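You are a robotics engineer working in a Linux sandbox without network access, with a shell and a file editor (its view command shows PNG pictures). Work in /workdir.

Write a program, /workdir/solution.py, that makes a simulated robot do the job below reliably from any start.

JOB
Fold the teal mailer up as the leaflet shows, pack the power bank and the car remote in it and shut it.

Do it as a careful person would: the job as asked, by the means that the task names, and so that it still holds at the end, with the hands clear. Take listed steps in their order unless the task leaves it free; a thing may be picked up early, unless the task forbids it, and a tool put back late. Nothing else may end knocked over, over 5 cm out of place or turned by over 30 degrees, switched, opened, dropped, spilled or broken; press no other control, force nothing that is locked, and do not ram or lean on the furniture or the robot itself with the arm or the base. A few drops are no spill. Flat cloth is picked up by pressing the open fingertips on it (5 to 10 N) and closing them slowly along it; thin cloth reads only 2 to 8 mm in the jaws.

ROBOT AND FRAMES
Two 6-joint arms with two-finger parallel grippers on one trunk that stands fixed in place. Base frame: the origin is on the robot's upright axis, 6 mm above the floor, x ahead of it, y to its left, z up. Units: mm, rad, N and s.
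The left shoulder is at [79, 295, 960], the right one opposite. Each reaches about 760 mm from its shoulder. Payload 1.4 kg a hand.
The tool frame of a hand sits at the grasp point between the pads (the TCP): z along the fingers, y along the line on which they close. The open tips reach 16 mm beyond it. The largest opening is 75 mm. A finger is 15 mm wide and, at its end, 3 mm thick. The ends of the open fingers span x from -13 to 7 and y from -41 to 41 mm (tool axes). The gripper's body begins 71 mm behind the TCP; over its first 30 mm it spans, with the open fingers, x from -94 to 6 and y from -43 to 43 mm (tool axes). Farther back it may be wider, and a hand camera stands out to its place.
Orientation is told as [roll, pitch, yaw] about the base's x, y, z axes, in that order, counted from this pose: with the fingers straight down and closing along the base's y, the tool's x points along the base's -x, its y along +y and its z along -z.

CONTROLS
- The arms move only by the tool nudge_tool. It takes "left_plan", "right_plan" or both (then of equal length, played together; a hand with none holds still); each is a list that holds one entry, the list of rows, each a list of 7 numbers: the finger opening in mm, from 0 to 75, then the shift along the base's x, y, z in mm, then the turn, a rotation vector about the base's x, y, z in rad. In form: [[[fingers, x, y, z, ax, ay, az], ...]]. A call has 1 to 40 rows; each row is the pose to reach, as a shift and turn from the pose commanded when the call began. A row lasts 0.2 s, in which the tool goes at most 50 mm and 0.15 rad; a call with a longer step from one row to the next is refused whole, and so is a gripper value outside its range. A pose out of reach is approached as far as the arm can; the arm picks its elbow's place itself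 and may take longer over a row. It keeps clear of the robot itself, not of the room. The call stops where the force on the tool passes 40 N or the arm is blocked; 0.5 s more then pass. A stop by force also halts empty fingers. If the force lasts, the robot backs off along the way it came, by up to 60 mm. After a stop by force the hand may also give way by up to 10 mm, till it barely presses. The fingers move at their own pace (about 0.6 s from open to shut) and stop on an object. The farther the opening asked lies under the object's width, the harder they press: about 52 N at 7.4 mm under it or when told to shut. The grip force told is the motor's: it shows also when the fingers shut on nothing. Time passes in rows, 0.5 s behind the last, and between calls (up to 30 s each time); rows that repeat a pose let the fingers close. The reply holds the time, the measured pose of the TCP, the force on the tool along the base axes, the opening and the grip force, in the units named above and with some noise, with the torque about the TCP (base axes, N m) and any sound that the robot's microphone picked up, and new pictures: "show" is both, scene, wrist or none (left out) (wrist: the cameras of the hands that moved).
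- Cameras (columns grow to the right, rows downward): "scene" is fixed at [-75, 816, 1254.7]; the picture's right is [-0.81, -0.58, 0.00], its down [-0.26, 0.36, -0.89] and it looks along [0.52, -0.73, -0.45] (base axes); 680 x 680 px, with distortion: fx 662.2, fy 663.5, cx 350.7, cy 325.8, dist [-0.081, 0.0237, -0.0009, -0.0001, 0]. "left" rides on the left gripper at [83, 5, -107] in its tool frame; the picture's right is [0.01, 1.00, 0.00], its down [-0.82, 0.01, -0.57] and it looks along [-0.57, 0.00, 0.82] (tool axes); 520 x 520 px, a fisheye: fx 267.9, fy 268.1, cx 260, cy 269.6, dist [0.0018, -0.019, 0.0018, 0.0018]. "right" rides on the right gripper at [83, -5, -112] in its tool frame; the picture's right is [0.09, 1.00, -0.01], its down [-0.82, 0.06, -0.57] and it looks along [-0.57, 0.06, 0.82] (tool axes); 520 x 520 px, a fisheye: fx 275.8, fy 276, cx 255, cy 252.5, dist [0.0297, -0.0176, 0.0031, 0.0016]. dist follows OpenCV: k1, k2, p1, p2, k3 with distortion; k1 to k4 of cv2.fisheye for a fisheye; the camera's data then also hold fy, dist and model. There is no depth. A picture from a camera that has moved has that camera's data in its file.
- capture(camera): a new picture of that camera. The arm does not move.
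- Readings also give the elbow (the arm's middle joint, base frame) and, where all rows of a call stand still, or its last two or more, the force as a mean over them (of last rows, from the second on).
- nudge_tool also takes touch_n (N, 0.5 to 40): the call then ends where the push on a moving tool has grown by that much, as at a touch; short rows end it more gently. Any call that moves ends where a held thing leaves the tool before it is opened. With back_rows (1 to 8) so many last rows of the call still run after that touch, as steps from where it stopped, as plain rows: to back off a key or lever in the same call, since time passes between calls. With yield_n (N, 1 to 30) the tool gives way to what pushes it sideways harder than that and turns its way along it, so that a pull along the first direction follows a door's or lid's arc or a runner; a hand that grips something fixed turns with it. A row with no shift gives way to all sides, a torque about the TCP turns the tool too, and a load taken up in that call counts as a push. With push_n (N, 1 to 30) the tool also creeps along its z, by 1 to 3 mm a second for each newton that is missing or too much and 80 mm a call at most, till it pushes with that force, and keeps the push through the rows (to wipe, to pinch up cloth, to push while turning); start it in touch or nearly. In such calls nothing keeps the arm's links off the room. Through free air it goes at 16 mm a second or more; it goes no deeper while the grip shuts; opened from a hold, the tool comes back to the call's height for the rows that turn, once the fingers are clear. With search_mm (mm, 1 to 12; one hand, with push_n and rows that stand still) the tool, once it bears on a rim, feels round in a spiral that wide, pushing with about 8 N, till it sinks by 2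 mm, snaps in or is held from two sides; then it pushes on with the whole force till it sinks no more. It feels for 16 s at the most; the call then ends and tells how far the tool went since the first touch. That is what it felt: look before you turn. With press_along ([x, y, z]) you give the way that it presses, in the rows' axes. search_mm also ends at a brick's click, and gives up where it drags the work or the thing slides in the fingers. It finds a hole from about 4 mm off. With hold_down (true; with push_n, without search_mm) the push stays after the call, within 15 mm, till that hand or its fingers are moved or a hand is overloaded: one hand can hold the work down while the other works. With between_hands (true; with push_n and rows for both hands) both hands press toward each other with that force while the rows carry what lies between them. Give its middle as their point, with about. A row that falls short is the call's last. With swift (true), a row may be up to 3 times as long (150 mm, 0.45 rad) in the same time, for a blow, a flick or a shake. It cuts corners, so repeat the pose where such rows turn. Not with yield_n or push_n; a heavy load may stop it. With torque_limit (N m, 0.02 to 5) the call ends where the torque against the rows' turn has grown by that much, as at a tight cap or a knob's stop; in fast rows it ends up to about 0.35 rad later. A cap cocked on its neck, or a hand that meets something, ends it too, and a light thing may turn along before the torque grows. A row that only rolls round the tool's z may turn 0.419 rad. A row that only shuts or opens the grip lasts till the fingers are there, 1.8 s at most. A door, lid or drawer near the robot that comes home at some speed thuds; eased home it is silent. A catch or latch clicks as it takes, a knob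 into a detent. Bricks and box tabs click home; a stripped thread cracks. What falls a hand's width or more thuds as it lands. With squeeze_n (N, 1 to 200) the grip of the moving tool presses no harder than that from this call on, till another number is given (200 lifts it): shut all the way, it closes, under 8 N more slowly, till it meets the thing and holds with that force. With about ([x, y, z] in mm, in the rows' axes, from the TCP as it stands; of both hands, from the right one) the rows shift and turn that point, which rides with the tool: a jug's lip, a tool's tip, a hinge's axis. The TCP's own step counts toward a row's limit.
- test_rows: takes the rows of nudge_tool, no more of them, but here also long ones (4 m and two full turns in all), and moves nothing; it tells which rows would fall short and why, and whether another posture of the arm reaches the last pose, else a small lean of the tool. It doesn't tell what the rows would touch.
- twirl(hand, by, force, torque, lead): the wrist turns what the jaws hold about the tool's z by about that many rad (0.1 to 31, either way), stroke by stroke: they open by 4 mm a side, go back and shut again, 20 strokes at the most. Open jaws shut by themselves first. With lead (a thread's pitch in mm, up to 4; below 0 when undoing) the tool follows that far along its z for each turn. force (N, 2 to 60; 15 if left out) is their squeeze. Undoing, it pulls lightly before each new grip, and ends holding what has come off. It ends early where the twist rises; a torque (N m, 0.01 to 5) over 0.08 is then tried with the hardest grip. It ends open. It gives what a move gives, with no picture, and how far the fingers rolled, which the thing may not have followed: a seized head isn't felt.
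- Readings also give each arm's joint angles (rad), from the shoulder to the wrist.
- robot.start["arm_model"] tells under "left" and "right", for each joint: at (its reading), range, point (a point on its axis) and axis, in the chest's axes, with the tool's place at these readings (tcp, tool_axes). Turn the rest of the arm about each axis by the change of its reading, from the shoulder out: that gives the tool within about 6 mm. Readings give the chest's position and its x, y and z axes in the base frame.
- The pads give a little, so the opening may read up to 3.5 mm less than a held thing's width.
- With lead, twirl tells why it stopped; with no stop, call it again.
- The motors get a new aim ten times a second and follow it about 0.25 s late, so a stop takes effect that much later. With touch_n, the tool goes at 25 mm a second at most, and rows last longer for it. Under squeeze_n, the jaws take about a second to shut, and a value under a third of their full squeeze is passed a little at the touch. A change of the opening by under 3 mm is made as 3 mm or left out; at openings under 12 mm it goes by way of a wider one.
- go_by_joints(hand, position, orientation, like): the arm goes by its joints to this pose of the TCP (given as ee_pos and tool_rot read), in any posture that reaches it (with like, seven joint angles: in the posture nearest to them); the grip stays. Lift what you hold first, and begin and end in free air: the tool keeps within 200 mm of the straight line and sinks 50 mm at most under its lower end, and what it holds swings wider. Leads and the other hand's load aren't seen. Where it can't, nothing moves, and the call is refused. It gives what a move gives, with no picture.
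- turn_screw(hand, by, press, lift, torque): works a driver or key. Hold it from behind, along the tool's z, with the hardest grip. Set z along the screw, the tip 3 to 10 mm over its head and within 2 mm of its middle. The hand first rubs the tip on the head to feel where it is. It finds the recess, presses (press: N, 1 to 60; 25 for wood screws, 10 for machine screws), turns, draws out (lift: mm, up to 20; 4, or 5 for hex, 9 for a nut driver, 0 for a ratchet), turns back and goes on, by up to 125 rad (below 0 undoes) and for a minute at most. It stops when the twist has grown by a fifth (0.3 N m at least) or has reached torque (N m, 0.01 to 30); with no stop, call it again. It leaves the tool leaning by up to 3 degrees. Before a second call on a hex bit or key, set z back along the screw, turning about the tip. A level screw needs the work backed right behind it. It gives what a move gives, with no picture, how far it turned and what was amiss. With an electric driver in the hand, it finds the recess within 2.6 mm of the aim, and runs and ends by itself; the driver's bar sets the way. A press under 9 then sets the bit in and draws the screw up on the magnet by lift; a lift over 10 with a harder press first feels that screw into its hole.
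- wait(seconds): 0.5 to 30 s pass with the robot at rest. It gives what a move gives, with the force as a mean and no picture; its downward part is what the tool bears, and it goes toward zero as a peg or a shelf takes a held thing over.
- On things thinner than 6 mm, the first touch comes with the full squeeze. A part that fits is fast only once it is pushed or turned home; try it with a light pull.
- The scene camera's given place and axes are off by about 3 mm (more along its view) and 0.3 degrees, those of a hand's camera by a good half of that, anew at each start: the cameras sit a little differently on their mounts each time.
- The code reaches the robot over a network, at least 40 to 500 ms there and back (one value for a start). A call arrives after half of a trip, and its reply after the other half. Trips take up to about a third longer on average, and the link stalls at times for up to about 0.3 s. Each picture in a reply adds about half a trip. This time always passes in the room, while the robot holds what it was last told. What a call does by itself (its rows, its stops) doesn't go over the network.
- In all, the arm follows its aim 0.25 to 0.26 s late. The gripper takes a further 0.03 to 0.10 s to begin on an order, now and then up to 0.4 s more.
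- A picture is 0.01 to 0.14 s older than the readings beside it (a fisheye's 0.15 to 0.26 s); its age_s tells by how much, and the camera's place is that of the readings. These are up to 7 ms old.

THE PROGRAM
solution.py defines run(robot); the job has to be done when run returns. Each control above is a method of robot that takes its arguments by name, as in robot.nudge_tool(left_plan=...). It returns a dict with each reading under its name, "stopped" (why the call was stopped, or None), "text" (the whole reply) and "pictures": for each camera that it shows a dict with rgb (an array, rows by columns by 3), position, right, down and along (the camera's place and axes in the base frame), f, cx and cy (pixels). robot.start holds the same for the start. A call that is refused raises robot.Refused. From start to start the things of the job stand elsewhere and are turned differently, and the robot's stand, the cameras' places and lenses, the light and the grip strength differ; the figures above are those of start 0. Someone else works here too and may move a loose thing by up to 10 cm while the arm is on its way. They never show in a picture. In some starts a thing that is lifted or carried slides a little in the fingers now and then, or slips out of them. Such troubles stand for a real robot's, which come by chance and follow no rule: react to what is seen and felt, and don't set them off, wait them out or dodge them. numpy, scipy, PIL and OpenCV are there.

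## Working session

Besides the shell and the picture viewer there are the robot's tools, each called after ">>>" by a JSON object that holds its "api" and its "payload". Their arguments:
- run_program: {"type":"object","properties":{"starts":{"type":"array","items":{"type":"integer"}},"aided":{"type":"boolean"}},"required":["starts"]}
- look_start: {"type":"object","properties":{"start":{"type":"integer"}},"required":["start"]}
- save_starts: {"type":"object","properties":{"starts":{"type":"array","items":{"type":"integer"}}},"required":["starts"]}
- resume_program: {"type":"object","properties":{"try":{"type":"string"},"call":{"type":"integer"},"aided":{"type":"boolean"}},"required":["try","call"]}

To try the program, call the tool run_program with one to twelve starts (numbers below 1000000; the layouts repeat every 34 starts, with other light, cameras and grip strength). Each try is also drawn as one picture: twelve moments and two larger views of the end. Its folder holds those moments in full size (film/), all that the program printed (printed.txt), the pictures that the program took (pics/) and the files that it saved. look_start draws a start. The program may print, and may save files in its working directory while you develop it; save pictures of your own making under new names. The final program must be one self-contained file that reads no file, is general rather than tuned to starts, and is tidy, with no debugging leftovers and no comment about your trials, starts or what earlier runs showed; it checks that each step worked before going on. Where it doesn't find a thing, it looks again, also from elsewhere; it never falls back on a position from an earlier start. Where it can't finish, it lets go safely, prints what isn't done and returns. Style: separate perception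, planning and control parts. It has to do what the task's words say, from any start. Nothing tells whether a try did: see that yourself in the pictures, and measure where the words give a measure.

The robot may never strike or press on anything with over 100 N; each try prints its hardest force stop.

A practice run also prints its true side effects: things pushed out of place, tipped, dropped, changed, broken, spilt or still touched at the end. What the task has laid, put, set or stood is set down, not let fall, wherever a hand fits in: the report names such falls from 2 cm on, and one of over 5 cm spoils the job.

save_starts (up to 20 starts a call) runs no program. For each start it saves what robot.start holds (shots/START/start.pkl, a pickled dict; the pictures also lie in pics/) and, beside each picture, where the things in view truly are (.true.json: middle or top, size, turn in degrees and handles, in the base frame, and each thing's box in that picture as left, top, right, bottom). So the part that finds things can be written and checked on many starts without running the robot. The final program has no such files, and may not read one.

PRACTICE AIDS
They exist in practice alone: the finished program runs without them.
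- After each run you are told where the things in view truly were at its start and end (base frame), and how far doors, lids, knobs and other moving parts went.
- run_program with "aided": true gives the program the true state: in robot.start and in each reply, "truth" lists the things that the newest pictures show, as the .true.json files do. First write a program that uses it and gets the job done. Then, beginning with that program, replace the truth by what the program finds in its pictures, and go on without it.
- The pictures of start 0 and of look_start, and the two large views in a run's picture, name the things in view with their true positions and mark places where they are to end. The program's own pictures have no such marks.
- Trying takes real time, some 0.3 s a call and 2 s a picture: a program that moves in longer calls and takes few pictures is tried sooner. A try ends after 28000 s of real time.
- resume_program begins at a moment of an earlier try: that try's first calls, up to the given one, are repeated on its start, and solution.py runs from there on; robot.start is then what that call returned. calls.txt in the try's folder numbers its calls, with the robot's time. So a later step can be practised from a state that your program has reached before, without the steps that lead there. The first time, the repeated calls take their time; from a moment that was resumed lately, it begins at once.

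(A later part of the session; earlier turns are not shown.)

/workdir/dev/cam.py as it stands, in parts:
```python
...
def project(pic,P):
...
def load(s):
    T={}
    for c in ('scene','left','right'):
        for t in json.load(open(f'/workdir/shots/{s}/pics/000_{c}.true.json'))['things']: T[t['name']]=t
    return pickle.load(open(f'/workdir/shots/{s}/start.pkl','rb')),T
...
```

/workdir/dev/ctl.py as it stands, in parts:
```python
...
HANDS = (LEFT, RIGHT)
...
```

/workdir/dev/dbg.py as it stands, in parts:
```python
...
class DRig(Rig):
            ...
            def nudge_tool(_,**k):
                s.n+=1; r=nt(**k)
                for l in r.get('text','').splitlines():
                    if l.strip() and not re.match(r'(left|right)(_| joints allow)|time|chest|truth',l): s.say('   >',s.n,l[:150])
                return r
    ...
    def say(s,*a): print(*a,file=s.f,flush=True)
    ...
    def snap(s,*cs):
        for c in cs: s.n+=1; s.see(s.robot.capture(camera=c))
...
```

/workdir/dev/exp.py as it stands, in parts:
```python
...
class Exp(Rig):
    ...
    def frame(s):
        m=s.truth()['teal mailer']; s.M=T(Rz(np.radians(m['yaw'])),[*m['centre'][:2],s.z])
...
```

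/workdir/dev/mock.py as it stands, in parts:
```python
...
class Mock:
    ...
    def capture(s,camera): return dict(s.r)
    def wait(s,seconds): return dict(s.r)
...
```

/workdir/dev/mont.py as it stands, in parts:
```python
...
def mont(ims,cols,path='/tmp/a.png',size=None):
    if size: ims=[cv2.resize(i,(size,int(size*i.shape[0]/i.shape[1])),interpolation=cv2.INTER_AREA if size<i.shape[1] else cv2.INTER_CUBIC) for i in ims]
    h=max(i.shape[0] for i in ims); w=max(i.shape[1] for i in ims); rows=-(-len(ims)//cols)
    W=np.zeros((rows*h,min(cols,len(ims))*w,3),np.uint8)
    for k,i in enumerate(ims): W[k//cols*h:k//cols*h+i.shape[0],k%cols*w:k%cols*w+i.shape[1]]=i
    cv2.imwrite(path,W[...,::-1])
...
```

```bash
cd /workdir && cat dev/mock.py dev/cam.py dev/mont.py show.sh dev/t1.py dev/truecal.py summ.py
```

```text
"""python dev/mock.py START [x y yaw]: kinematic dry run of solution.py"""
import sys,os,runpy; sys.path.insert(0,'/workdir/dev')
from ctl import *
import cam
from scipy.spatial.transform import Rotation as Rot
class Mock:
    class Refused(Exception): pass
    def __init__(s,n,at=None):
        d,T=cam.load(n); s.start=dict(d); 
        if at: T['teal mailer']['centre'][:2]=at[:2]; T['teal mailer']['yaw']=at[2]
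        s.start['truth']=list(T.values()); s.r=dict(s.start); s.g=Rig(s); s.q={h:s.g.joints(h) for h in HANDS}; s.P=dict(s.g.ordered); s.trace=[]
    def nudge_tool(s,**k):
        s.r=r=dict(s.r); r['stopped']=None; A=dict(s.P); hs=[h for h in HANDS if h+'_plan' in k]
        for i in range(len(k[hs[0]+'_plan'][0])):
            for h in hs:
                row=k[h+'_plan'][0][i]; G=displaced(A[h],np.array(row[1:])); d=difference(G,s.P[h])
                assert np.linalg.norm(d[:3])<=50 and np.linalg.norm(d[3:])<=.15 and 0<=row[0]<=75
                q=s.g.arms[h].solve(G,s.q[h]); L=s.g.arms[h].limits
                if q is None or (q<L[:,0]).any() or (q>L[:,1]).any(): print('MOCK: row out of reach',h,G[:3,3].round(),q if q is None else q.round(2))
                if q is not None: s.q[h]=q
                s.P[h]=G; r[h+'_ee_pos']=G[:3,3].tolist(); r[h+'_tool_rot']=Rot.from_matrix(G[:3,:3]@leaning(180).T).as_euler('xyz').tolist()
                r[h+'_joint angles']=np.insert(s.q[h],2,0).tolist(); r[h+'_opening']=max(row[0],62) if k.get('squeeze_n',200)<15 and row[0]>20 else row[0]
            r['time']+=.2; s.trace.append((dict(s.P),{h:r[h+'_opening'] for h in HANDS},dict(s.q)))
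        r['time']+=.7; return r
    def capture(s,camera): return dict(s.r)
    def wait(s,seconds): return dict(s.r)
    def test_rows(s,**k): return dict(text='')
if __name__=='__main__':
    import glob,pickle
    e=None; a=sys.argv[1]
    if ':' in a:
        d=glob.glob('/workdir/runs/%03d_*'%int(a.split(':')[0]))[0]; n=int(d.split('start')[-1]); e=[e for e in pickle.load(open(d+'/state.pkl','rb')) if e[3]==int(a.split(':')[1])][0]
    else: n=int(a)
    os.makedirs('/tmp/mock_start%d'%n,exist_ok=True); os.chdir('/tmp/mock_start%d'%n)
    at=list(map(float,sys.argv[2:]))
    if e and len(e)>4 and not at: at=[*e[4]['centre'][:2],e[4]['yaw']]
    m=Mock(n,at)
    if e:
        m.P=dict(e[1])
        for h in HANDS: m.q[h]=m.g.arms[h].solve(m.P[h],m.q[h])
        m.start=m.nudge_tool(**{h+'_plan':[[[e[2][h],0,0,0,0,0,0]]] for h in HANDS}); m.start['time']=0
    runpy.run_path('/workdir/solution.py')['run'](m)
    print('mock ok, %.0f s'%m.r['time'],[l.strip() for l in open('log.txt') if 'HALT' in l],[l[:20] for l in open('log.txt')][-2:])
import numpy as np, cv2, json, pickle
def project(pic,P):
    P=np.asarray(P,float); d=P-np.asarray(pic['position'])
    x=d@np.asarray(pic['right']); y=d@np.asarray(pic['down']); z=d@np.asarray(pic['along'])
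    k=pic['dist']
    if pic['model']=='fisheye':
        r=np.hypot(x,y); t=np.arctan2(r,z); t2=t*t
        s=t*(1+t2*(k[0]+t2*(k[1]+t2*(k[2]+t2*k[3]))))/np.maximum(r,1e-9)
        u=x*s; v=y*s
    else:
        z=np.maximum(z,1e-6);a=x/z;b=y/z;r2=a*a+b*b
        g=1+r2*(k[0]+r2*(k[1]+r2*k[4]))
        u=a*g+2*k[2]*a*b+k[3]*(r2+2*a*a); v=b*g+k[2]*(r2+2*b*b)+2*k[3]*a*b
    return np.stack([u*pic['f']+pic['cx'],v*pic['fy']+pic['cy']],-1)
def load(s):
    T={}
    for c in ('scene','left','right'):
        for t in json.load(open(f'/workdir/shots/{s}/pics/000_{c}.true.json'))['things']: T[t['name']]=t
    return pickle.load(open(f'/workdir/shots/{s}/start.pkl','rb')),T
def rect(pic,c,yaw,z,xr=(-240,240),yr=(-140,290),res=0.4):
    X,Y=np.meshgrid(np.arange(xr[0],xr[1],res),np.arange(yr[1],yr[0],-res))
    ca,sa=np.cos(yaw),np.sin(yaw)
    P=np.stack([c[0]+ca*X-sa*Y,c[1]+sa*X+ca*Y,np.full_like(X,z)],-1)
    uv=project(pic,P).astype(np.float32)
    return cv2.remap(pic['rgb'],uv[...,0],uv[...,1],cv2.INTER_CUBIC)
def ray(pic,uv):
    K=np.array([[pic['f'],0,pic['cx']],[0,pic['fy'],pic['cy']],[0,0,1.]]); uv=np.array(uv,float).reshape(-1,1,2)
    n=(cv2.fisheye.undistortPoints if pic['model']=='fisheye' else cv2.undistortPoints)(uv,K,np.array(pic['dist'],float))[:,0]
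    return np.c_[n,np.ones(len(n))]@np.array([pic['right'],pic['down'],pic['along']])
def atz(pic,uv,z):
    d=ray(pic,uv); return pic['position']+d*((z-pic['position'][2])/d[:,2:])
import sys,cv2,numpy as np
def mont(ims,cols,path='/tmp/a.png',size=None):
    if size: ims=[cv2.resize(i,(size,int(size*i.shape[0]/i.shape[1])),interpolation=cv2.INTER_AREA if size<i.shape[1] else cv2.INTER_CUBIC) for i in ims]
    h=max(i.shape[0] for i in ims); w=max(i.shape[1] for i in ims); rows=-(-len(ims)//cols)
    W=np.zeros((rows*h,min(cols,len(ims))*w,3),np.uint8)
    for k,i in enumerate(ims): W[k//cols*h:k//cols*h+i.shape[0],k%cols*w:k%cols*w+i.shape[1]]=i
    cv2.imwrite(path,W[...,::-1])
if __name__=='__main__':
    ims=[]
    for f in sys.argv[3:]:
        i=cv2.imread(f)[...,::-1].copy(); cv2.putText(i,f.split('/')[-1][:-4],(4,20),0,.7,(255,255,0),2); ims.append(i)
    mont(ims,int(sys.argv[1]),size=int(sys.argv[2]))
#!/usr/bin/env bash
# show.sh [cols size glob]
d=$(ls -d /workdir/runs/* | tail -1); cut -c1-260 $d/log.txt | sed 's/  */ /g; s/\[ /[/g; s/ \]/]/g'
f=$(ls $d/pics/*${3}*.png 2>/dev/null| grep -v /000_); [ -n "$f" ] && python3 /workdir/dev/mont.py ${1:-3} ${2:-450} $f; true
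import sys,time; sys.path.insert(0,'/workdir/dev')
from see import *
import pickle,cam
np.set_printoptions(suppress=True,linewidth=200,precision=1)
d=sys.argv[1]; n=int(d.split('start')[-1]); S,T=cam.load(n)
class Rb: start=S
g=Rig(Rb); V=pickle.load(open(d+'/views.pkl','rb'))
C=Calibration(g.arms,740.); ims=[]; fits=[]
print(T['teal mailer'])
for tag,h,pic,read,q,op,*_ in V:
    t=time.time()
    qe=g.arms[h].solve(read,q)
    v=View(pic,h,read,qe,op)
    try:
        if not C.places or tag=='high':
            M=find_blank(v,C.camera(v),C.height); print('rough',M[:3,3],np.degrees(np.arctan2(M[1,0],M[0,0])))
            if not C.places: C.places.append(np.r_[M[:2,3],np.degrees(np.arctan2(M[1,0],M[0,0]))])
        else: M=C.place(C.places[-1])
        c0=inverse(M)@C.camera(v)
        c,cov=locate_camera(v,c0,{},(24,24,16,12,8,5,3,3,2))
        dd=difference(c,c0); C.add(v,c,cov); fits.append((v,c,cov))
        print(h,tag,'%d %.2f'%v.stat,'move',dd[:3],np.degrees(dd[3:]),'sd',np.sqrt(np.diag(cov))[:3],'%.1fs'%(time.time()-t),C.places[-1],'%.1f'%C.height)
    except NotSeen as e: print(h,tag,e,getattr(v,'stat',0)); c=c0
    im=pic['rgb'].copy(); im[~v.clear]//=2
    for nme in PANELS: cv2.polylines(im,[np.round(v.project(apply(inverse(c),CONTOURS[nme]+[0,0,1.5]))*8).astype(np.int32)],True,(255,0,0),1,cv2.LINE_AA,3)
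    ims.append(cv2.resize(im,(260,260),interpolation=cv2.INTER_AREA))
for h in HANDS: print(h,np.degrees(C.errors[h][:9]),C.errors[h][9:12],np.degrees(C.errors[h][12:]))
for v,c,w,i in C.sightings:
    m=inverse(C.place(C.places[i]))@C.camera(v); dd=difference(m,c); print(v.hand,dd[:3],np.degrees(dd[3:]),'tip',apply(m@inverse(v.mount),tip())-apply(c@inverse(v.mount),tip()))
pickle.dump(C,open(d+'/cal.pkl','wb'))
cv2.imwrite('/tmp/a.png',np.vstack([np.hstack(ims[i:i+7]) for i in range(0,28,7)])[...,::-1])
import sys; sys.path.insert(0,'/workdir/dev')
from see import *
import pickle,cam,os
np.set_printoptions(suppress=True,linewidth=220,precision=1)
def truecal(C,M):
    out={}
    for h in HANDS:
        L=[s for s in C.sightings if s[0].hand==h]
        f=lambda p:np.concatenate([p]+[w@difference(inverse(M)@C.camera(v,p*C.SPREAD),c) for v,c,w,_ in L])
        s=least_squares(f,np.zeros(21),loss='soft_l1',f_scale=2); out[h]=s.x*C.SPREAD
        r=np.array([apply(inverse(M)@C.camera(v,out[h])@inverse(v.mount),tip())-apply(c@inverse(v.mount),tip()) for v,c,w,_ in L])
        print(h,round(s.cost),s.x,np.linalg.norm(r,axis=1))
    return out
if __name__=='__main__':
  o={}
  for n in (27,0):
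    m=cam.load(n)[1]['teal mailer']; o[n]=truecal(pickle.load(open('runs/027_start%d/cal.pkl'%n,'rb')),pose(rz(m['yaw']),[*m['centre'][:2],np.mean(m['foot_top_z'])]))
  pickle.dump(o,open('dev/cal.pkl','wb'))
import json,glob,pickle
for s in range(34):
    T={}
    for c in ('scene','left','right'):
        for t in json.load(open(f'shots/{s}/pics/000_{c}.true.json'))['things']: T[t['name']]=t
    d=pickle.load(open(f'shots/{s}/start.pkl','rb'))
    o=[]
    for n,t in T.items():
        if 'size' in t and 'centre' in t: o.append(f"{n[:12]} {[int(v) for v in t['centre']]} {[int(v) for v in t['size']]} {int(t['yaw'])}")
    print(s,' | '.join(sorted(o,reverse=True)), d['pictures']['scene']['position'].round())
```

View /workdir/start0/pics/000_scene.png

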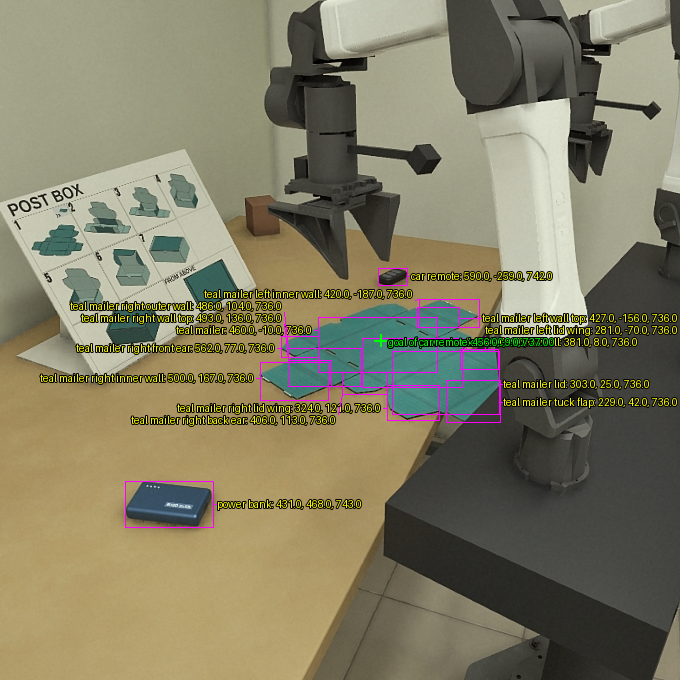

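```bash
cd /workdir && cat > solution.py <<'EOF'
import sys; sys.path.insert(0,'/workdir/dev')
from dbg import *
from steps import *
def run(robot):
  g=DRig(robot); L,R=HANDS
  for k in range(4):
    robot.wait(seconds=30); g.snap(R); g.say(g.ang)
EOF
cat runs/065_start27/log.txt | cut -c1-200; ls runs/057_start27/pics runs/065_start27/pics runs/061_start27/pics runs/036_start27/pics runs/034_start27/pics
```

```text
204 over l e[2 0 1] F[1 0 2] o50/0 |420 -15 734 y-87 t0| riw=95 bw=91 rwt=84 row=90 l=-4 rbe=90 fw=89 rlw=93 rfe=90 lbe=90 llw=92 tf=69 low=90 lfe=90 lwt=84 liw=95
205 t85 l e[-2  0 -4] F[-1  0  2] o47/1 |420 -15 734 y-87 t0| l=-1 tf=92
206 t105 l e[-7 -3 -8] F[-1 -2  2] o41/1 |420 -15 734 y-87 t0| tf=116
207 t124 l e[-7 -1 -7] F[1 2 4] o32/1 |420 -15 734 y-87 t0| l=2 tf=132
209 p15 l e[-7 -3 -8] F[2 5 1] o32/2 |419 -15 734 y-87 t0| l=14
210 p28 l e[-7 -2 -7] F[2 3 3] o32/2 |418 -15 734 y-87 t0| l=26
211 p42 l e[-6 -2 -5] F[-1  0  3] o32/2 |416 -16 734 y-87 t0| l=39
212 p55 l e[-5 -3 -5] F[-1  0  4] o32/3 |415 -16 734 y-87 t0| l=54
213 p68 l e[-5 -1 -6] F[-1  0  3] o32/3 |415 -17 734 y-87 t0| l=68
215 open l e[0 1 0] F[-3 -2  2] o70/0 |410 -19 734 y-87 t0| tf=104
216 phi80 l e[-1 -2 -2] F[0 0 2] o70/1 |409 -18 734 y-87 t0| l=78 tf=99
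217 phi88 l e[-2 -1 -2] F[0 1 4] o70/0 |409 -18 734 y-87 t0| l=88 tf=92
218 phi90 l e[-3 -2 -3] F[1 1 8] o70/0 |409 -18 734 y-87 t0| l=91 tf=88
219 phi90 l e[-4 -5 -5] F[ 1  2 15] o70/0 |409 -18 734 y-87 t0|
220 back90 l e[0 1 0] F[0 0 0] o70/0 |409 -18 734 y-87 t0|
221 back85 l e[-1  1 -2] F[ 1  1 -1] o70/0 |409 -18 734 y-87 t0|
222 back75 l e[-2  0 -2] F[0 0 0] o70/0 |409 -18 734 y-87 t0|
223 back60 l e[-1 -1 -4] F[ 0 -1 -1] o70/0 |409 -18 734 y-87 t0|
runs/034_start27/pics:
040_right.json
040_right.png
050_right.json
050_right.png
053_right.json
053_right.png
066_scene.json
066_scene.png
067_right.json
067_right.png
071_left.json
071_left.png

runs/036_start27/pics:
085_scene.json
085_scene.png
087_scene.json
087_scene.png
090_scene.json
090_scene.png
091_scene.json
091_scene.png

runs/057_start27/pics:
220_left.json
220_left.png
248_left.json
248_left.png
249_right.json
249_right.png

runs/061_start27/pics:
268_left.json
268_left.png
276_right.json
276_right.png
285_right.json
285_right.png

runs/065_start27/pics:
263_right.json
263_right.png
269_right.json
269_right.png
280_right.json
280_right.png
```

>>> {"api": "resume_program", "payload": {"try": "065_start27", "call": 223, "aided": true}}

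```text
start 27: the program ran to its end; ended at 610 s after 8 calls; force stops 0; side effects: none; picture: runs/066_start27/film.png
truly, at the start (base frame, mm): teal mailer middle [452.0, -17.0, 734.0], turned -91.0 degrees; power bank middle [521.0, 287.0, 740.0], turned -98.0 degrees; teal mailer inside top [456.0, -17.0, 735.0], turned -91.0 degrees; car remote middle [495.0, -349.0, 741.0], turned -1.0 degrees; teal mailer left front ear middle [373.0, 91.0, 734.0], turned to -0.0 degrees (shut 90.0, open 0.0); teal mailer front wall middle [371.0, -17.0, 734.0], turned to 0.0 degrees (shut 90.0, open 0.0); teal mailer left outer wall middle [453.0, 100.0, 734.0], turned to -0.0 degrees (shut 90.0, open 0.0); teal mailer left wall top middle [454.0, 132.0, 734.0], turned to 0.0 degrees (shut 90.0, open 0.0); teal mailer right front ear middle [371.0, -124.0, 734.0], turned to -0.0 degrees (shut 90.0, open 0.0); teal mailer left inner wall middle [454.0, 164.0, 734.0], turned to 0.0 degrees (shut 90.0, open 0.0); teal mailer right outer wall middle [451.0, -135.0, 734.0], turned to -0.0 degrees (shut 90.0, open 0.0); teal mailer right wall top middle [451.0, -167.0, 734.0], turned to 0.0 degrees (shut 90.0, open 0.0); teal mailer right inner wall middle [450.0, -199.0, 734.0], turned to 0.0 degrees (shut 90.0, open 0.0); teal mailer left back ear middle [533.0, 90.0, 734.0], turned to 0.0 degrees (shut 90.0, open 0.0); teal mailer back wall middle [534.0, -18.0, 734.0], turned to -0.0 degrees (shut 90.0, open 0.0); teal mailer right back ear middle [531.0, -126.0, 734.0], turned to 0.0 degrees (shut 90.0, open 0.0)
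truly, at the end (base frame, mm): teal mailer middle [409.0, -18.0, 734.0], turned -87.0 degrees; teal mailer lid middle [409.0, -18.0, 789.0], turned to 91.3 degrees (shut 90.0, open 0.0); teal mailer front wall middle [356.0, -21.0, 762.0], turned to 89.1 degrees (shut 90.0, open 0.0); teal mailer tuck flap middle [359.0, -21.0, 762.0], turned to 88.3 degrees (shut 90.0, open 0.0); teal mailer left wall top middle [404.0, 67.0, 792.0], turned to 84.1 degrees (shut 90.0, open 0.0); teal mailer right wall top middle [413.0, -103.0, 792.0], turned to 83.9 degrees (shut 90.0, open 0.0); teal mailer left lid wing middle [405.0, 58.0, 768.0], turned to 92.0 degrees (shut 90.0, open 0.0); teal mailer right lid wing middle [413.0, -94.0, 768.0], turned to 92.8 degrees (shut 90.0, open 0.0); teal mailer left front ear middle [374.0, 65.0, 762.0], turned to 89.4 degrees (shut 90.0, open 0.0); teal mailer left inner wall middle [404.0, 63.0, 764.0], turned to 95.1 degrees (shut 90.0, open 0.0); teal mailer right inner wall middle [413.0, -99.0, 764.0], turned to 95.4 degrees (shut 90.0, open 0.0); teal mailer back wall middle [460.0, -15.0, 763.0], turned to 91.3 degrees (shut 90.0, open 0.0); teal mailer left outer wall middle [404.0, 70.0, 763.0], turned to 89.5 degrees (shut 90.0, open 0.0); teal mailer right outer wall middle [413.0, -107.0, 763.0], turned to 89.5 degrees (shut 90.0, open 0.0)
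truly, parts that move: teal mailer left front ear turns from 90 (shut) to 0 (open) degrees: -0 at the start, -0 to 89.5 on the way, 89.4 at the end; teal mailer front wall turns from 90 (shut) to 0 (open) degrees: 0 at the start, 0 to 89.5 on the way, 89.1 at the end; teal mailer left outer wall turns from 90 (shut) to 0 (open) degrees: -0 at the start, -0 to 89.6 on the way, 89.5 at the end; teal mailer left wall top turns from 90 (shut) to 0 (open) degrees: 0 at the start, 0 to 84.1 on the way, 84.1 at the end; teal mailer right front ear turns from 90 (shut) to 0 (open) degrees: -0 at the start, -0 to 89.5 on the way, 89.4 at the end; teal mailer left inner wall turns from 90 (shut) to 0 (open) degrees: 0 at the start, 0 to 95.1 on the way, 95.1 at the end; teal mailer right outer wall turns from 90 (shut) to 0 (open) degrees: -0 at the start, -0 to 89.6 on the way, 89.5 at the end; teal mailer right wall top turns from 90 (shut) to 0 (open) degrees: 0 at the start, 0 to 83.9 on the way, 83.9 at the end
```

```bash
cd /workdir && python3 dev/mont.py 4 400 runs/034_start27/pics/{040_right,050_right,067_right,071_left}.png runs/057_start27/pics/*.png runs/061_start27/pics/{268_left,285_right}.png runs/065_start27/pics/*.png
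```

```text
(no output)
```

View /tmp/a.png

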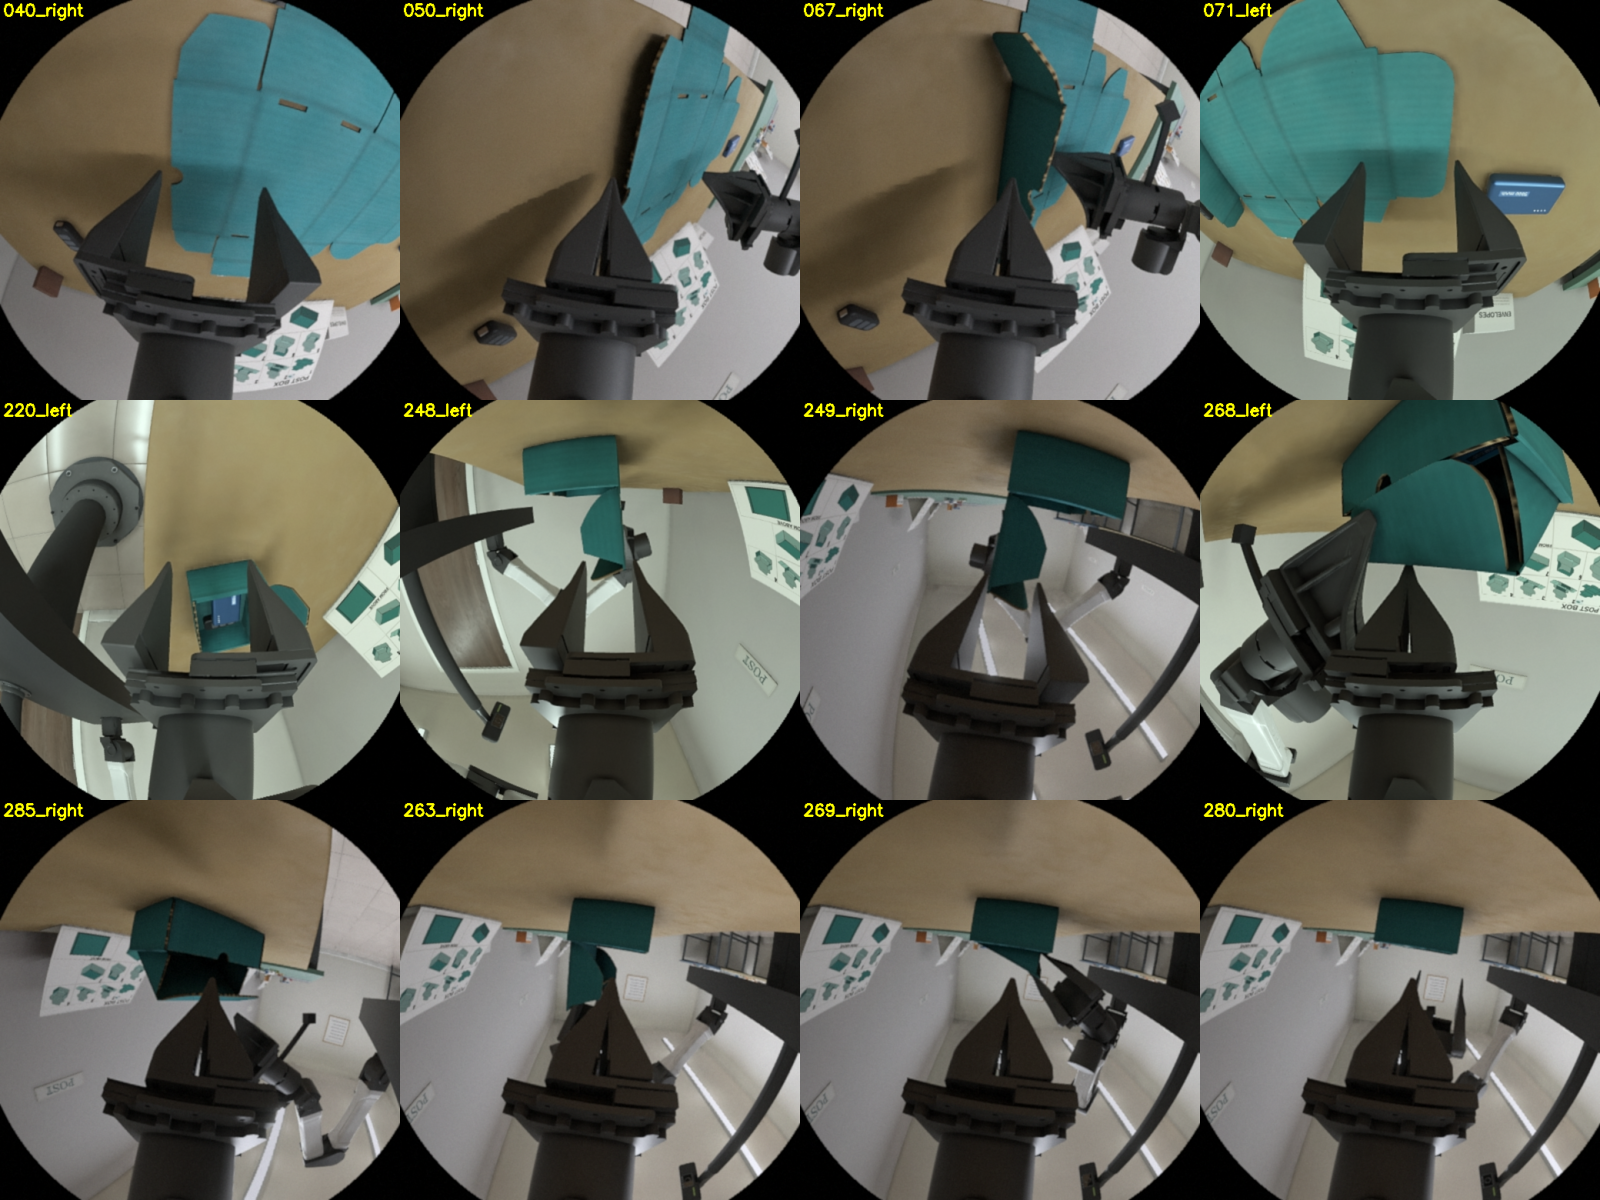

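```bash
cd /workdir
cat > /tmp/top.py <<'EOF'
import sys; sys.path.insert(0,'/workdir/dev')
import cam, numpy as np, cv2
from mont import mont
ims=[]
for s in range(int(sys.argv[1]),int(sys.argv[2])):
    d,T=cam.load(s); z=T['teal mailer']['foot_top_z'][0]; res=4.
    Y,X=np.meshgrid(np.arange(650,-650,-res),np.arange(950,50,-res))
    uv=cam.project(d['pictures']['scene'],np.stack([X,Y,np.full_like(X,z)],-1)).astype(np.float32)
    im=cv2.remap(d['pictures']['scene']['rgb'],uv[...,0],uv[...,1],cv2.INTER_LINEAR)
    P=lambda x,y:(int((650-y)/res),int((950-x)/res))
    for x in (200,400,600): cv2.line(im,P(x,320),P(x,-320),(255,0,0),1)
    for n in ('power bank','car remote'):
        if n in T: cv2.circle(im,P(*T[n]['centre'][:2]),4,(255,0,255),1)
    cv2.putText(im,str(s),(4,20),0,.7,(255,255,0),2); ims.append(im)
mont(ims,5)
EOF
python3 /tmp/top.py 0 34
```

```text
(no output)
```

View /tmp/a.png

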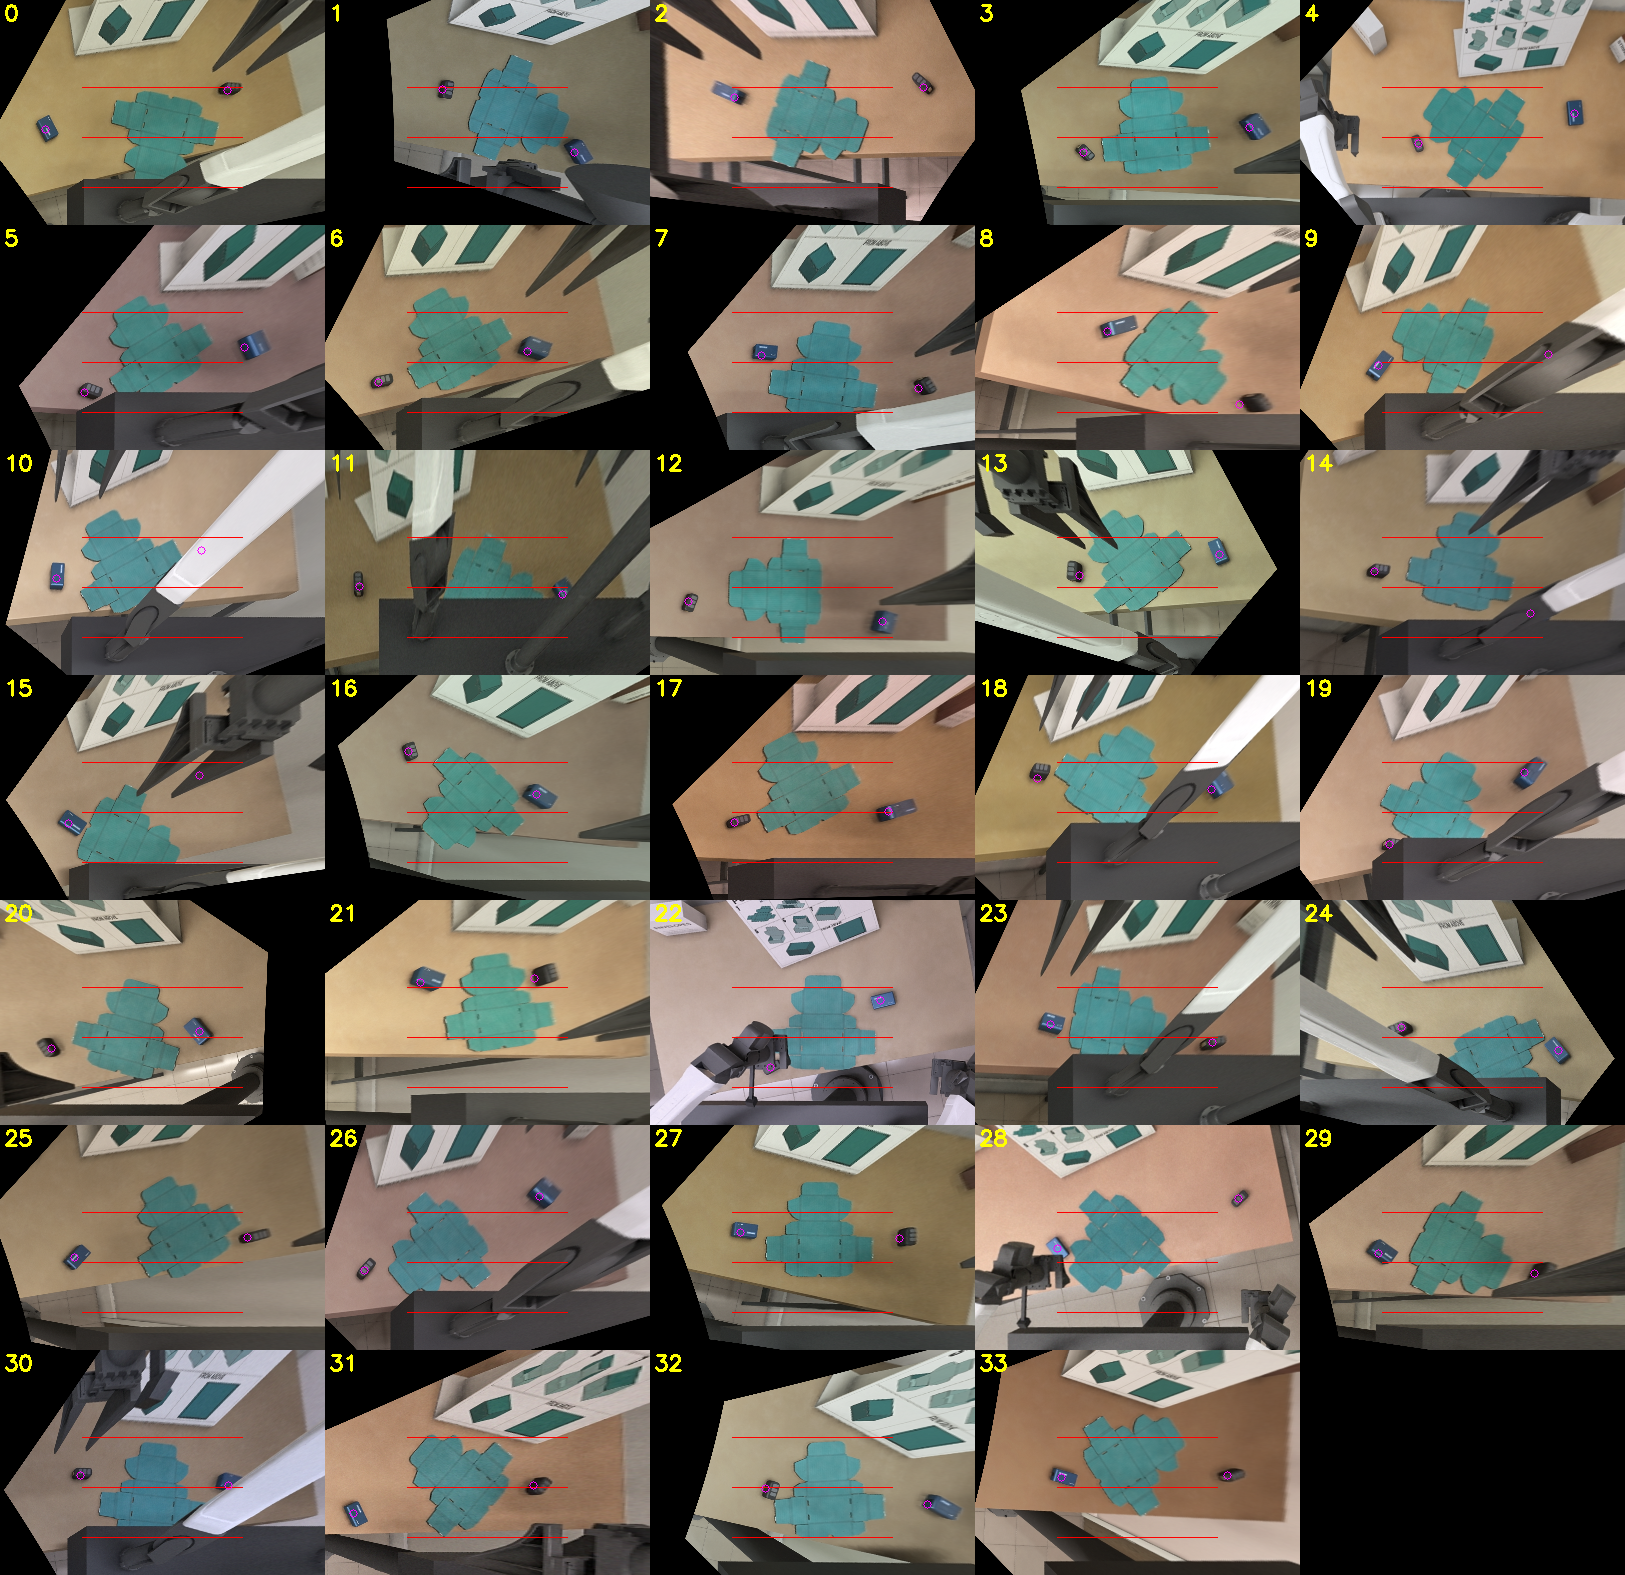

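```bash
mkdir -p /workdir/src && cd /workdir/src && df -h /workdir | tail -1 && cat > a_geometry.py <<'EOF'
"""Fold the teal mailer, pack the power bank and the car remote in it, and shut it.

Lengths are in mm, forces in N, and angles in degrees unless they belong to a joint or a rotation vector.
"""
import re
from collections import namedtuple

import cv2
import numpy as np
from scipy import ndimage

LEFT, RIGHT = 'left', 'right'
HANDS = (LEFT, RIGHT)
OUTWARD = {LEFT: 1, RIGHT: -1}
UP = np.array([0.0, 0.0, 1.0])
DOWN = -UP


class Trouble(Exception):
    """A step could not be done."""


class NotSeen(Trouble):
    """The pictures do not show what was looked for."""


class Halted(Trouble):
    """A move could not be planned or did not run to its end."""


# ================================================================ geometry

def rotation(vector):
    return cv2.Rodrigues(np.asarray(vector, float))[0]


def rotvec(matrix):
    axis = np.array([matrix[2, 1] - matrix[1, 2], matrix[0, 2] - matrix[2, 0], matrix[1, 0] - matrix[0, 1]]) / 2
    sine, cosine = np.linalg.norm(axis), (np.trace(matrix) - 1) / 2
    if cosine < -0.99:
        return cv2.Rodrigues(np.ascontiguousarray(matrix))[0].ravel()
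    return axis * (np.arctan2(sine, cosine) / sine if sine > 1e-9 else 1.0)


def rx(degrees):
    return rotation([np.radians(degrees), 0, 0])


def ry(degrees):
    return rotation([0, np.radians(degrees), 0])


def rz(degrees):
    return rotation([0, 0, np.radians(degrees)])


def sin(degrees):
    return np.sin(np.radians(degrees))


def cos(degrees):
    return np.cos(np.radians(degrees))


def wrap(degrees, period=360):
    return (degrees + period / 2) % period - period / 2


def bearing(vector):
    return np.degrees(np.arctan2(vector[1], vector[0]))


def pose(turn=np.eye(3), place=(0, 0, 0)):
    matrix = np.eye(4)
    matrix[:3, :3], matrix[:3, 3] = turn, place
    return matrix


def inverse(matrix):
    return pose(matrix[:3, :3].T, -matrix[:3, :3].T @ matrix[:3, 3])


def apply(matrix, points):
    return np.asarray(points, float) @ matrix[:3, :3].T + matrix[:3, 3]


def difference(to, start):
    """Shift and rotation vector, in the common axes, that lead from one pose to another."""
    return np.concatenate([to[:3, 3] - start[:3, 3], rotvec(to[:3, :3] @ start[:3, :3].T)])


def displaced(start, step):
    return pose(rotation(step[3:6]) @ start[:3, :3], start[:3, 3] + step[:3])


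def shifted(start, shift):
    return pose(start[:3, :3], start[:3, 3] + shift)


def leaning(azimuth, lean=0, spin=0):
    """Tool axes of a hand that leans toward an azimuth; without spin its camera is on that side."""
    return rz(azimuth) @ ry(lean) @ rz(spin) @ np.diag([1.0, -1.0, -1.0])


def tip(y=0.0, x=1.7):
    """A point on the end of the fingers, in the tool frame."""
    return np.array([x, y, 16.0])


def corners(xs, ys, zs):
    return np.array([(x, y, z) for x in xs for y in ys for z in zs], float)


# A tool pose to reach, with the finger opening and the wrench that the tool is to exert there.
Way = namedtuple('Way', 'pose opening force', defaults=(None, None))
EOF
cat > c_control.py <<'EOF'
# ================================================================ control

class Arm:
    """Kinematics of one arm, with the errors that separate its true pose from the one it reads."""

    JOINTS = [0, 1, 3, 4, 5, 6]
    STIFFNESS = np.array([400, 400, 400, 14, 14, 10]) * 1e3

    def __init__(self, model, chest):
        self.zero = np.array(model['at'])[self.JOINTS]
        self.limits = np.array(model['range'])[self.JOINTS]
        self.points = np.array(model['point'])[self.JOINTS] + chest
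        axes = np.array(model['axis'])[self.JOINTS]
        self.axes = axes / np.linalg.norm(axes, axis=1, keepdims=True)
        u, _, v = np.linalg.svd(np.array(model['tool_axes']).T)
        self.tool = pose(u @ v, np.array(model['tcp']) + chest)
        self.errors = np.zeros(15)

    @staticmethod
    def deviation(joints, errors):
        """True minus read joint angles: six offsets, and the sag of the three joints that carry the weight."""
        upper, fore, hand = np.cumsum(joints[1:4])
        levers = np.sin([upper, fore - 0.24, hand]) * [1, 0.8, 0.3 * np.sin(joints[4])]
        sag = errors[6:9] * np.cumsum(levers[::-1])[::-1] * [0.5, 1, 3]
        return errors[:6] + [0, *sag, 0, 0]

    def mounting(self, errors):
        """The transform from the arm's nominal place to its true one."""
        shoulder = pose(place=self.points[0])
        return displaced(shoulder, errors[9:15]) @ inverse(shoulder)

    def forward(self, joints):
        """The tool's pose, and each joint's point and axis."""
        link, points, axes = np.eye(4), [], []
        for point, axis, angle in zip(self.points, self.axes, joints - self.zero):
            points.append(apply(link, point))
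            axes.append(link[:3, :3] @ axis)
            turn = rotation(axis * angle)
            link = link @ pose(turn, point - turn @ point)
        return link @ self.tool, np.array(points), np.array(axes)

    def linearised(self, joints):
        """The tool's pose and its Jacobian."""
        tool, points, axes = self.forward(joints)
        return tool, np.vstack([np.cross(axes, tool[:3, 3] - points).T, axes.T])

    def solve(self, goal, joints):
        """Joint angles for a pose, or None."""
        weight = np.array([1, 1, 1, 200, 200, 200.0])
        for _ in range(30):
            tool, jacobian = self.linearised(joints)
            error, jacobian = difference(goal, tool) * weight, jacobian * weight[:, None]
            if np.linalg.norm(error) < 0.03:
                return joints
            step = np.linalg.solve(jacobian.T @ jacobian + 10 * np.eye(6), jacobian.T @ error)
            joints = np.clip(joints + step * min(1, 0.4 / np.abs(step).max()), *(self.limits + [-0.15, 0.15]).T)
        return None

    def true_pose(self, joints, errors):
        return self.mounting(errors) @ self.forward(joints + self.deviation(joints, errors))[0]

    def posture(self, way, joints, margin):
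        """The joint angles to order so that the tool truly stands as the way says and exerts its force, or None."""
        true = self.solve(inverse(self.mounting(self.errors)) @ way.pose, joints)
        if true is None:
            return None
        joints = true - self.deviation(true - self.deviation(true, self.errors), self.errors)
        if way.force is not None:
            joints = joints + self.linearised(true)[1].T @ way.force / self.STIFFNESS
        within = (joints > self.limits[:, 0] + margin) & (joints < self.limits[:, 1] - margin)
        return joints if within.all() else None

    def command(self, way, joints):
        """The pose to order and its joint angles; at the edge of the arm's reach the hand leans about its tip."""
        pivot = pose(place=apply(way.pose, tip()))
        across = rz(bearing(pivot[:3, 3] - self.points[0])) @ [0, -1, 0]
        for lean in (0, 2, -2, 4, -4, 7, -7, 10, -10, 14, -14, 19, -19, 25, -25):
            leant = pivot @ pose(rotation(across * np.radians(lean))) @ inverse(pivot) @ way.pose
            found = self.posture(way._replace(pose=leant), joints, 0.02)
            if found is not None:
                return self.forward(found)[0], found
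        raise Halted('%s is out of reach' % way.pose[:3, 3].round())


class Rig:
    """Moves the hands along ways given as true poses in the base frame."""

    MOST_ROWS = 40

    def __init__(self, robot):
        self.robot, self.reply = robot, robot.start
        chest = np.array([0, 0, round(robot.start['chest position'][2])])
        self.arms = {hand: Arm(robot.start['arm_model'][hand], chest) for hand in HANDS}
        self.ordered = {hand: self.read_pose(hand) for hand in HANDS}
        self.jaws = {hand: min(75.0, self.opening(hand)) for hand in HANDS}
        self.clicks = 0

    def read_pose(self, hand):
        roll, pitch, yaw = np.degrees(self.reply[hand + '_tool_rot'])
        return pose(rz(yaw) @ ry(pitch) @ rx(roll) @ leaning(180), self.reply[hand + '_ee_pos'])

    def joints(self, hand):
        """The joint angles, refined by the tool's pose, which reads more steadily."""
        rough = np.array(self.reply[hand + '_joint angles'])[Arm.JOINTS]
        exact = self.arms[hand].solve(self.read_pose(hand), rough)
        return rough if exact is None else exact

    def true_pose(self, hand):
        return self.arms[hand].true_pose(self.joints(hand), self.arms[hand].errors)

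    def opening(self, hand):
        return max(0.0, self.reply[hand + '_opening'])

    def picture(self, hand):
        return self.robot.capture(camera=hand)['pictures'][hand]

    def reaches(self, hand, ways, margin=0.06):
        joints = np.array([0, 0.8, 1.3, 0.8, 1.57, 0])
        for way in ways:
            joints = self.arms[hand].posture(way, joints, margin)
            if joints is None:
                return False
        return True

    def rows(self, plans, speed, turn):
        """Poses and openings, row by row; the hands pass their n-th ways together."""
        rows = {hand: [(self.ordered[hand], self.jaws[hand])] for hand in plans}
        joints = {hand: self.joints(hand) for hand in plans}
        for index in range(max(map(len, plans.values()))):
            legs, count = {}, 1
            for hand, ways in plans.items():
                way, (start, opening) = ways[min(index, len(ways) - 1)], rows[hand][-1]
                goal, joints[hand] = self.arms[hand].command(way, joints[hand])
                step = difference(goal, start)
                legs[hand] = start, step, opening, 0 if way.opening is None else way.opening - opening
                count = max(count, np.linalg.norm(step[:3]) / speed, np.linalg.norm(step[3:]) / turn)
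            for part in np.linspace(0, 1, int(np.ceil(count)) + 1)[1:]:
                for hand, (start, step, opening, wider) in legs.items():
                    rows[hand].append((displaced(start, step * part), np.clip(opening + wider * part, 0, 75)))
        return {hand: rows[hand][1:] for hand in plans}

    def send(self, rows, options):
        """One call of the robot; gives what cut it short, or None."""
        orders = {hand + '_plan': [[[float(opening), *difference(goal, self.ordered[hand]).tolist()]
                                    for goal, opening in some]] for hand, some in rows.items()}
        try:
            self.reply = self.robot.nudge_tool(**orders, **options)
        except self.robot.Refused as refusal:
            raise Halted(str(refusal)) from None
        self.clicks += len(re.findall(r'\bclick\b', self.reply['text']))
        for hand, some in rows.items():
            self.ordered[hand], self.jaws[hand] = some[-1]
        trouble = self.reply['stopped'] or next(
            (key + ' ' + str(told) for key, told in self.reply.items() if 'out of reach' in key), None)
        if trouble:
            self.ordered = {hand: self.read_pose(hand) for hand in HANDS}
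        return trouble

    def run(self, plans, speed=30, turn=0.12, dwell=0, carrying=False, **options):
        """Follow a list of ways for each hand, at `speed` mm and `turn` rad a row, then stand for `dwell` rows.

        Card that slides off the fingers ends a call like a lost load; unless something is carried, the move goes on.
        """
        rows = {hand: some + some[-1:] * dwell for hand, some in self.rows(plans, speed, turn).items()}
        stops = 0
        while any(rows.values()):
            trouble = self.send({hand: some[:self.MOST_ROWS] for hand, some in rows.items()}, options)
            options, done = {}, self.MOST_ROWS
            if trouble:
                stops += 1
                if 'left the tool' not in trouble or carrying or stops > 6:
                    raise Halted(trouble)
                row = re.search(r'row (\d+)', trouble)
                done = int(row[1]) - 1 if row else done
            rows = {hand: some[done:] for hand, some in rows.items()}

    def move(self, hand, *ways, **options):
        self.run({hand: ways}, **options)
EOF
cd .. ; grep -h "left the tool" runs/*/log.txt | cut -c1-200 | sort | uniq -c | sort -rn | head -8; grep -h "   >" runs/*/log.txt | sed 's/[0-9.-]\+/N/g' | cut -c1-140 | sort | uniq -c | sort -rn | head -30
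```

```text
/dev/vda        252G  2.4G   79G   3% /
      1 HALT stopped in row 5 (left hand): the held thing left the tool; the commanded pose is now the measured one
      1    > 135 stopped in row 2 (right hand): the held thing left the tool; the commanded pose is now the measured one
      1    > 113 stopped in row 3 (left hand): the held thing left the tool; the commanded pose is now the measured one
      2    > N the left forearm leant on something, up to N N
      2    > N heard: click, click
      1    > N stops so far: N, the hardest at N N
      1    > N stopped in row N (right hand): the held thing left the tool; the commanded pose is now the measured one
      1    > N stopped in row N (right hand): the force on the tool passed its limit at N N (the readings are from after the stop); the commanded po
      1    > N stopped in row N (left hand): the held thing left the tool; the commanded pose is now the measured one
      1    > N right hand out of reach, approached as far as the arm can: row N (row N: the arm would meet the other arm; short by N mm and N rad)
```

```bash
cd /workdir && python3 - <<'EOF'
import re
s=open('src/c_control.py').read()
a=s.index("        stops = 0\n"); b=s.index("    def move(")
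s=s[:a]+'''        stops = 0
        while any(rows.values()):
            still = {hand: [(self.ordered[hand], self.jaws[hand])] * max(map(len, rows.values())) for hand in HANDS}
            trouble = self.send({hand: some[:self.MOST_ROWS] for hand, some in rows.items()}, options)
            options = {}
            if not trouble:
                rows = {hand: some[self.MOST_ROWS:] for hand, some in rows.items()}
                continue
            stops += 1
            slid = re.search(r'row (\\d+).*left the tool', trouble)
            if not slid or carrying or stops > 6:
                raise Halted(trouble)
            rows = {hand: self.rejoined(hand, some[int(slid[1]) - 1:] or some[-1:])
                    for hand, some in {**still, **rows}.items()}

    def rejoined(self, hand, rows):
        """The rows, led in from where the hand was stopped."""
        step = difference(rows[0][0], self.ordered[hand])
        return [(displaced(self.ordered[hand], step * part), rows[0][1]) for part in (1 / 3, 2 / 3)] + rows

'''+s[b:]
open('src/c_control.py','w').write(s)
import cv2,sys
sys.path.insert(0,'dev'); from mont import mont
L=lambda f,x0,y0,w:cv2.resize(cv2.imread(f)[y0:y0+w,x0:x0+w,::-1],(750,750),interpolation=cv2.INTER_CUBIC)
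import numpy as np
g=lambda i:(255*(i/255.)**.6).astype(np.uint8)
mont([g(L('runs/061_start27/pics/268_left.png',170,0,320)),g(L('runs/061_start27/pics/285_right.png',150,100,210)),g(L('runs/034_start27/pics/067_right.png',200,20,260)),g(L('runs/057_start27/pics/248_left.png',130,20,220))],2)
EOF
grep -h "left the tool" -r runs/*/printed.txt runs/*/log.txt | cut -c1-200 | head
```

```text
HALT stopped in row 5 (left hand): the held thing left the tool; the commanded pose is now the measured one
   > 113 stopped in row 3 (left hand): the held thing left the tool; the commanded pose is now the measured one
   > 135 stopped in row 2 (right hand): the held thing left the tool; the commanded pose is now the measured one
```

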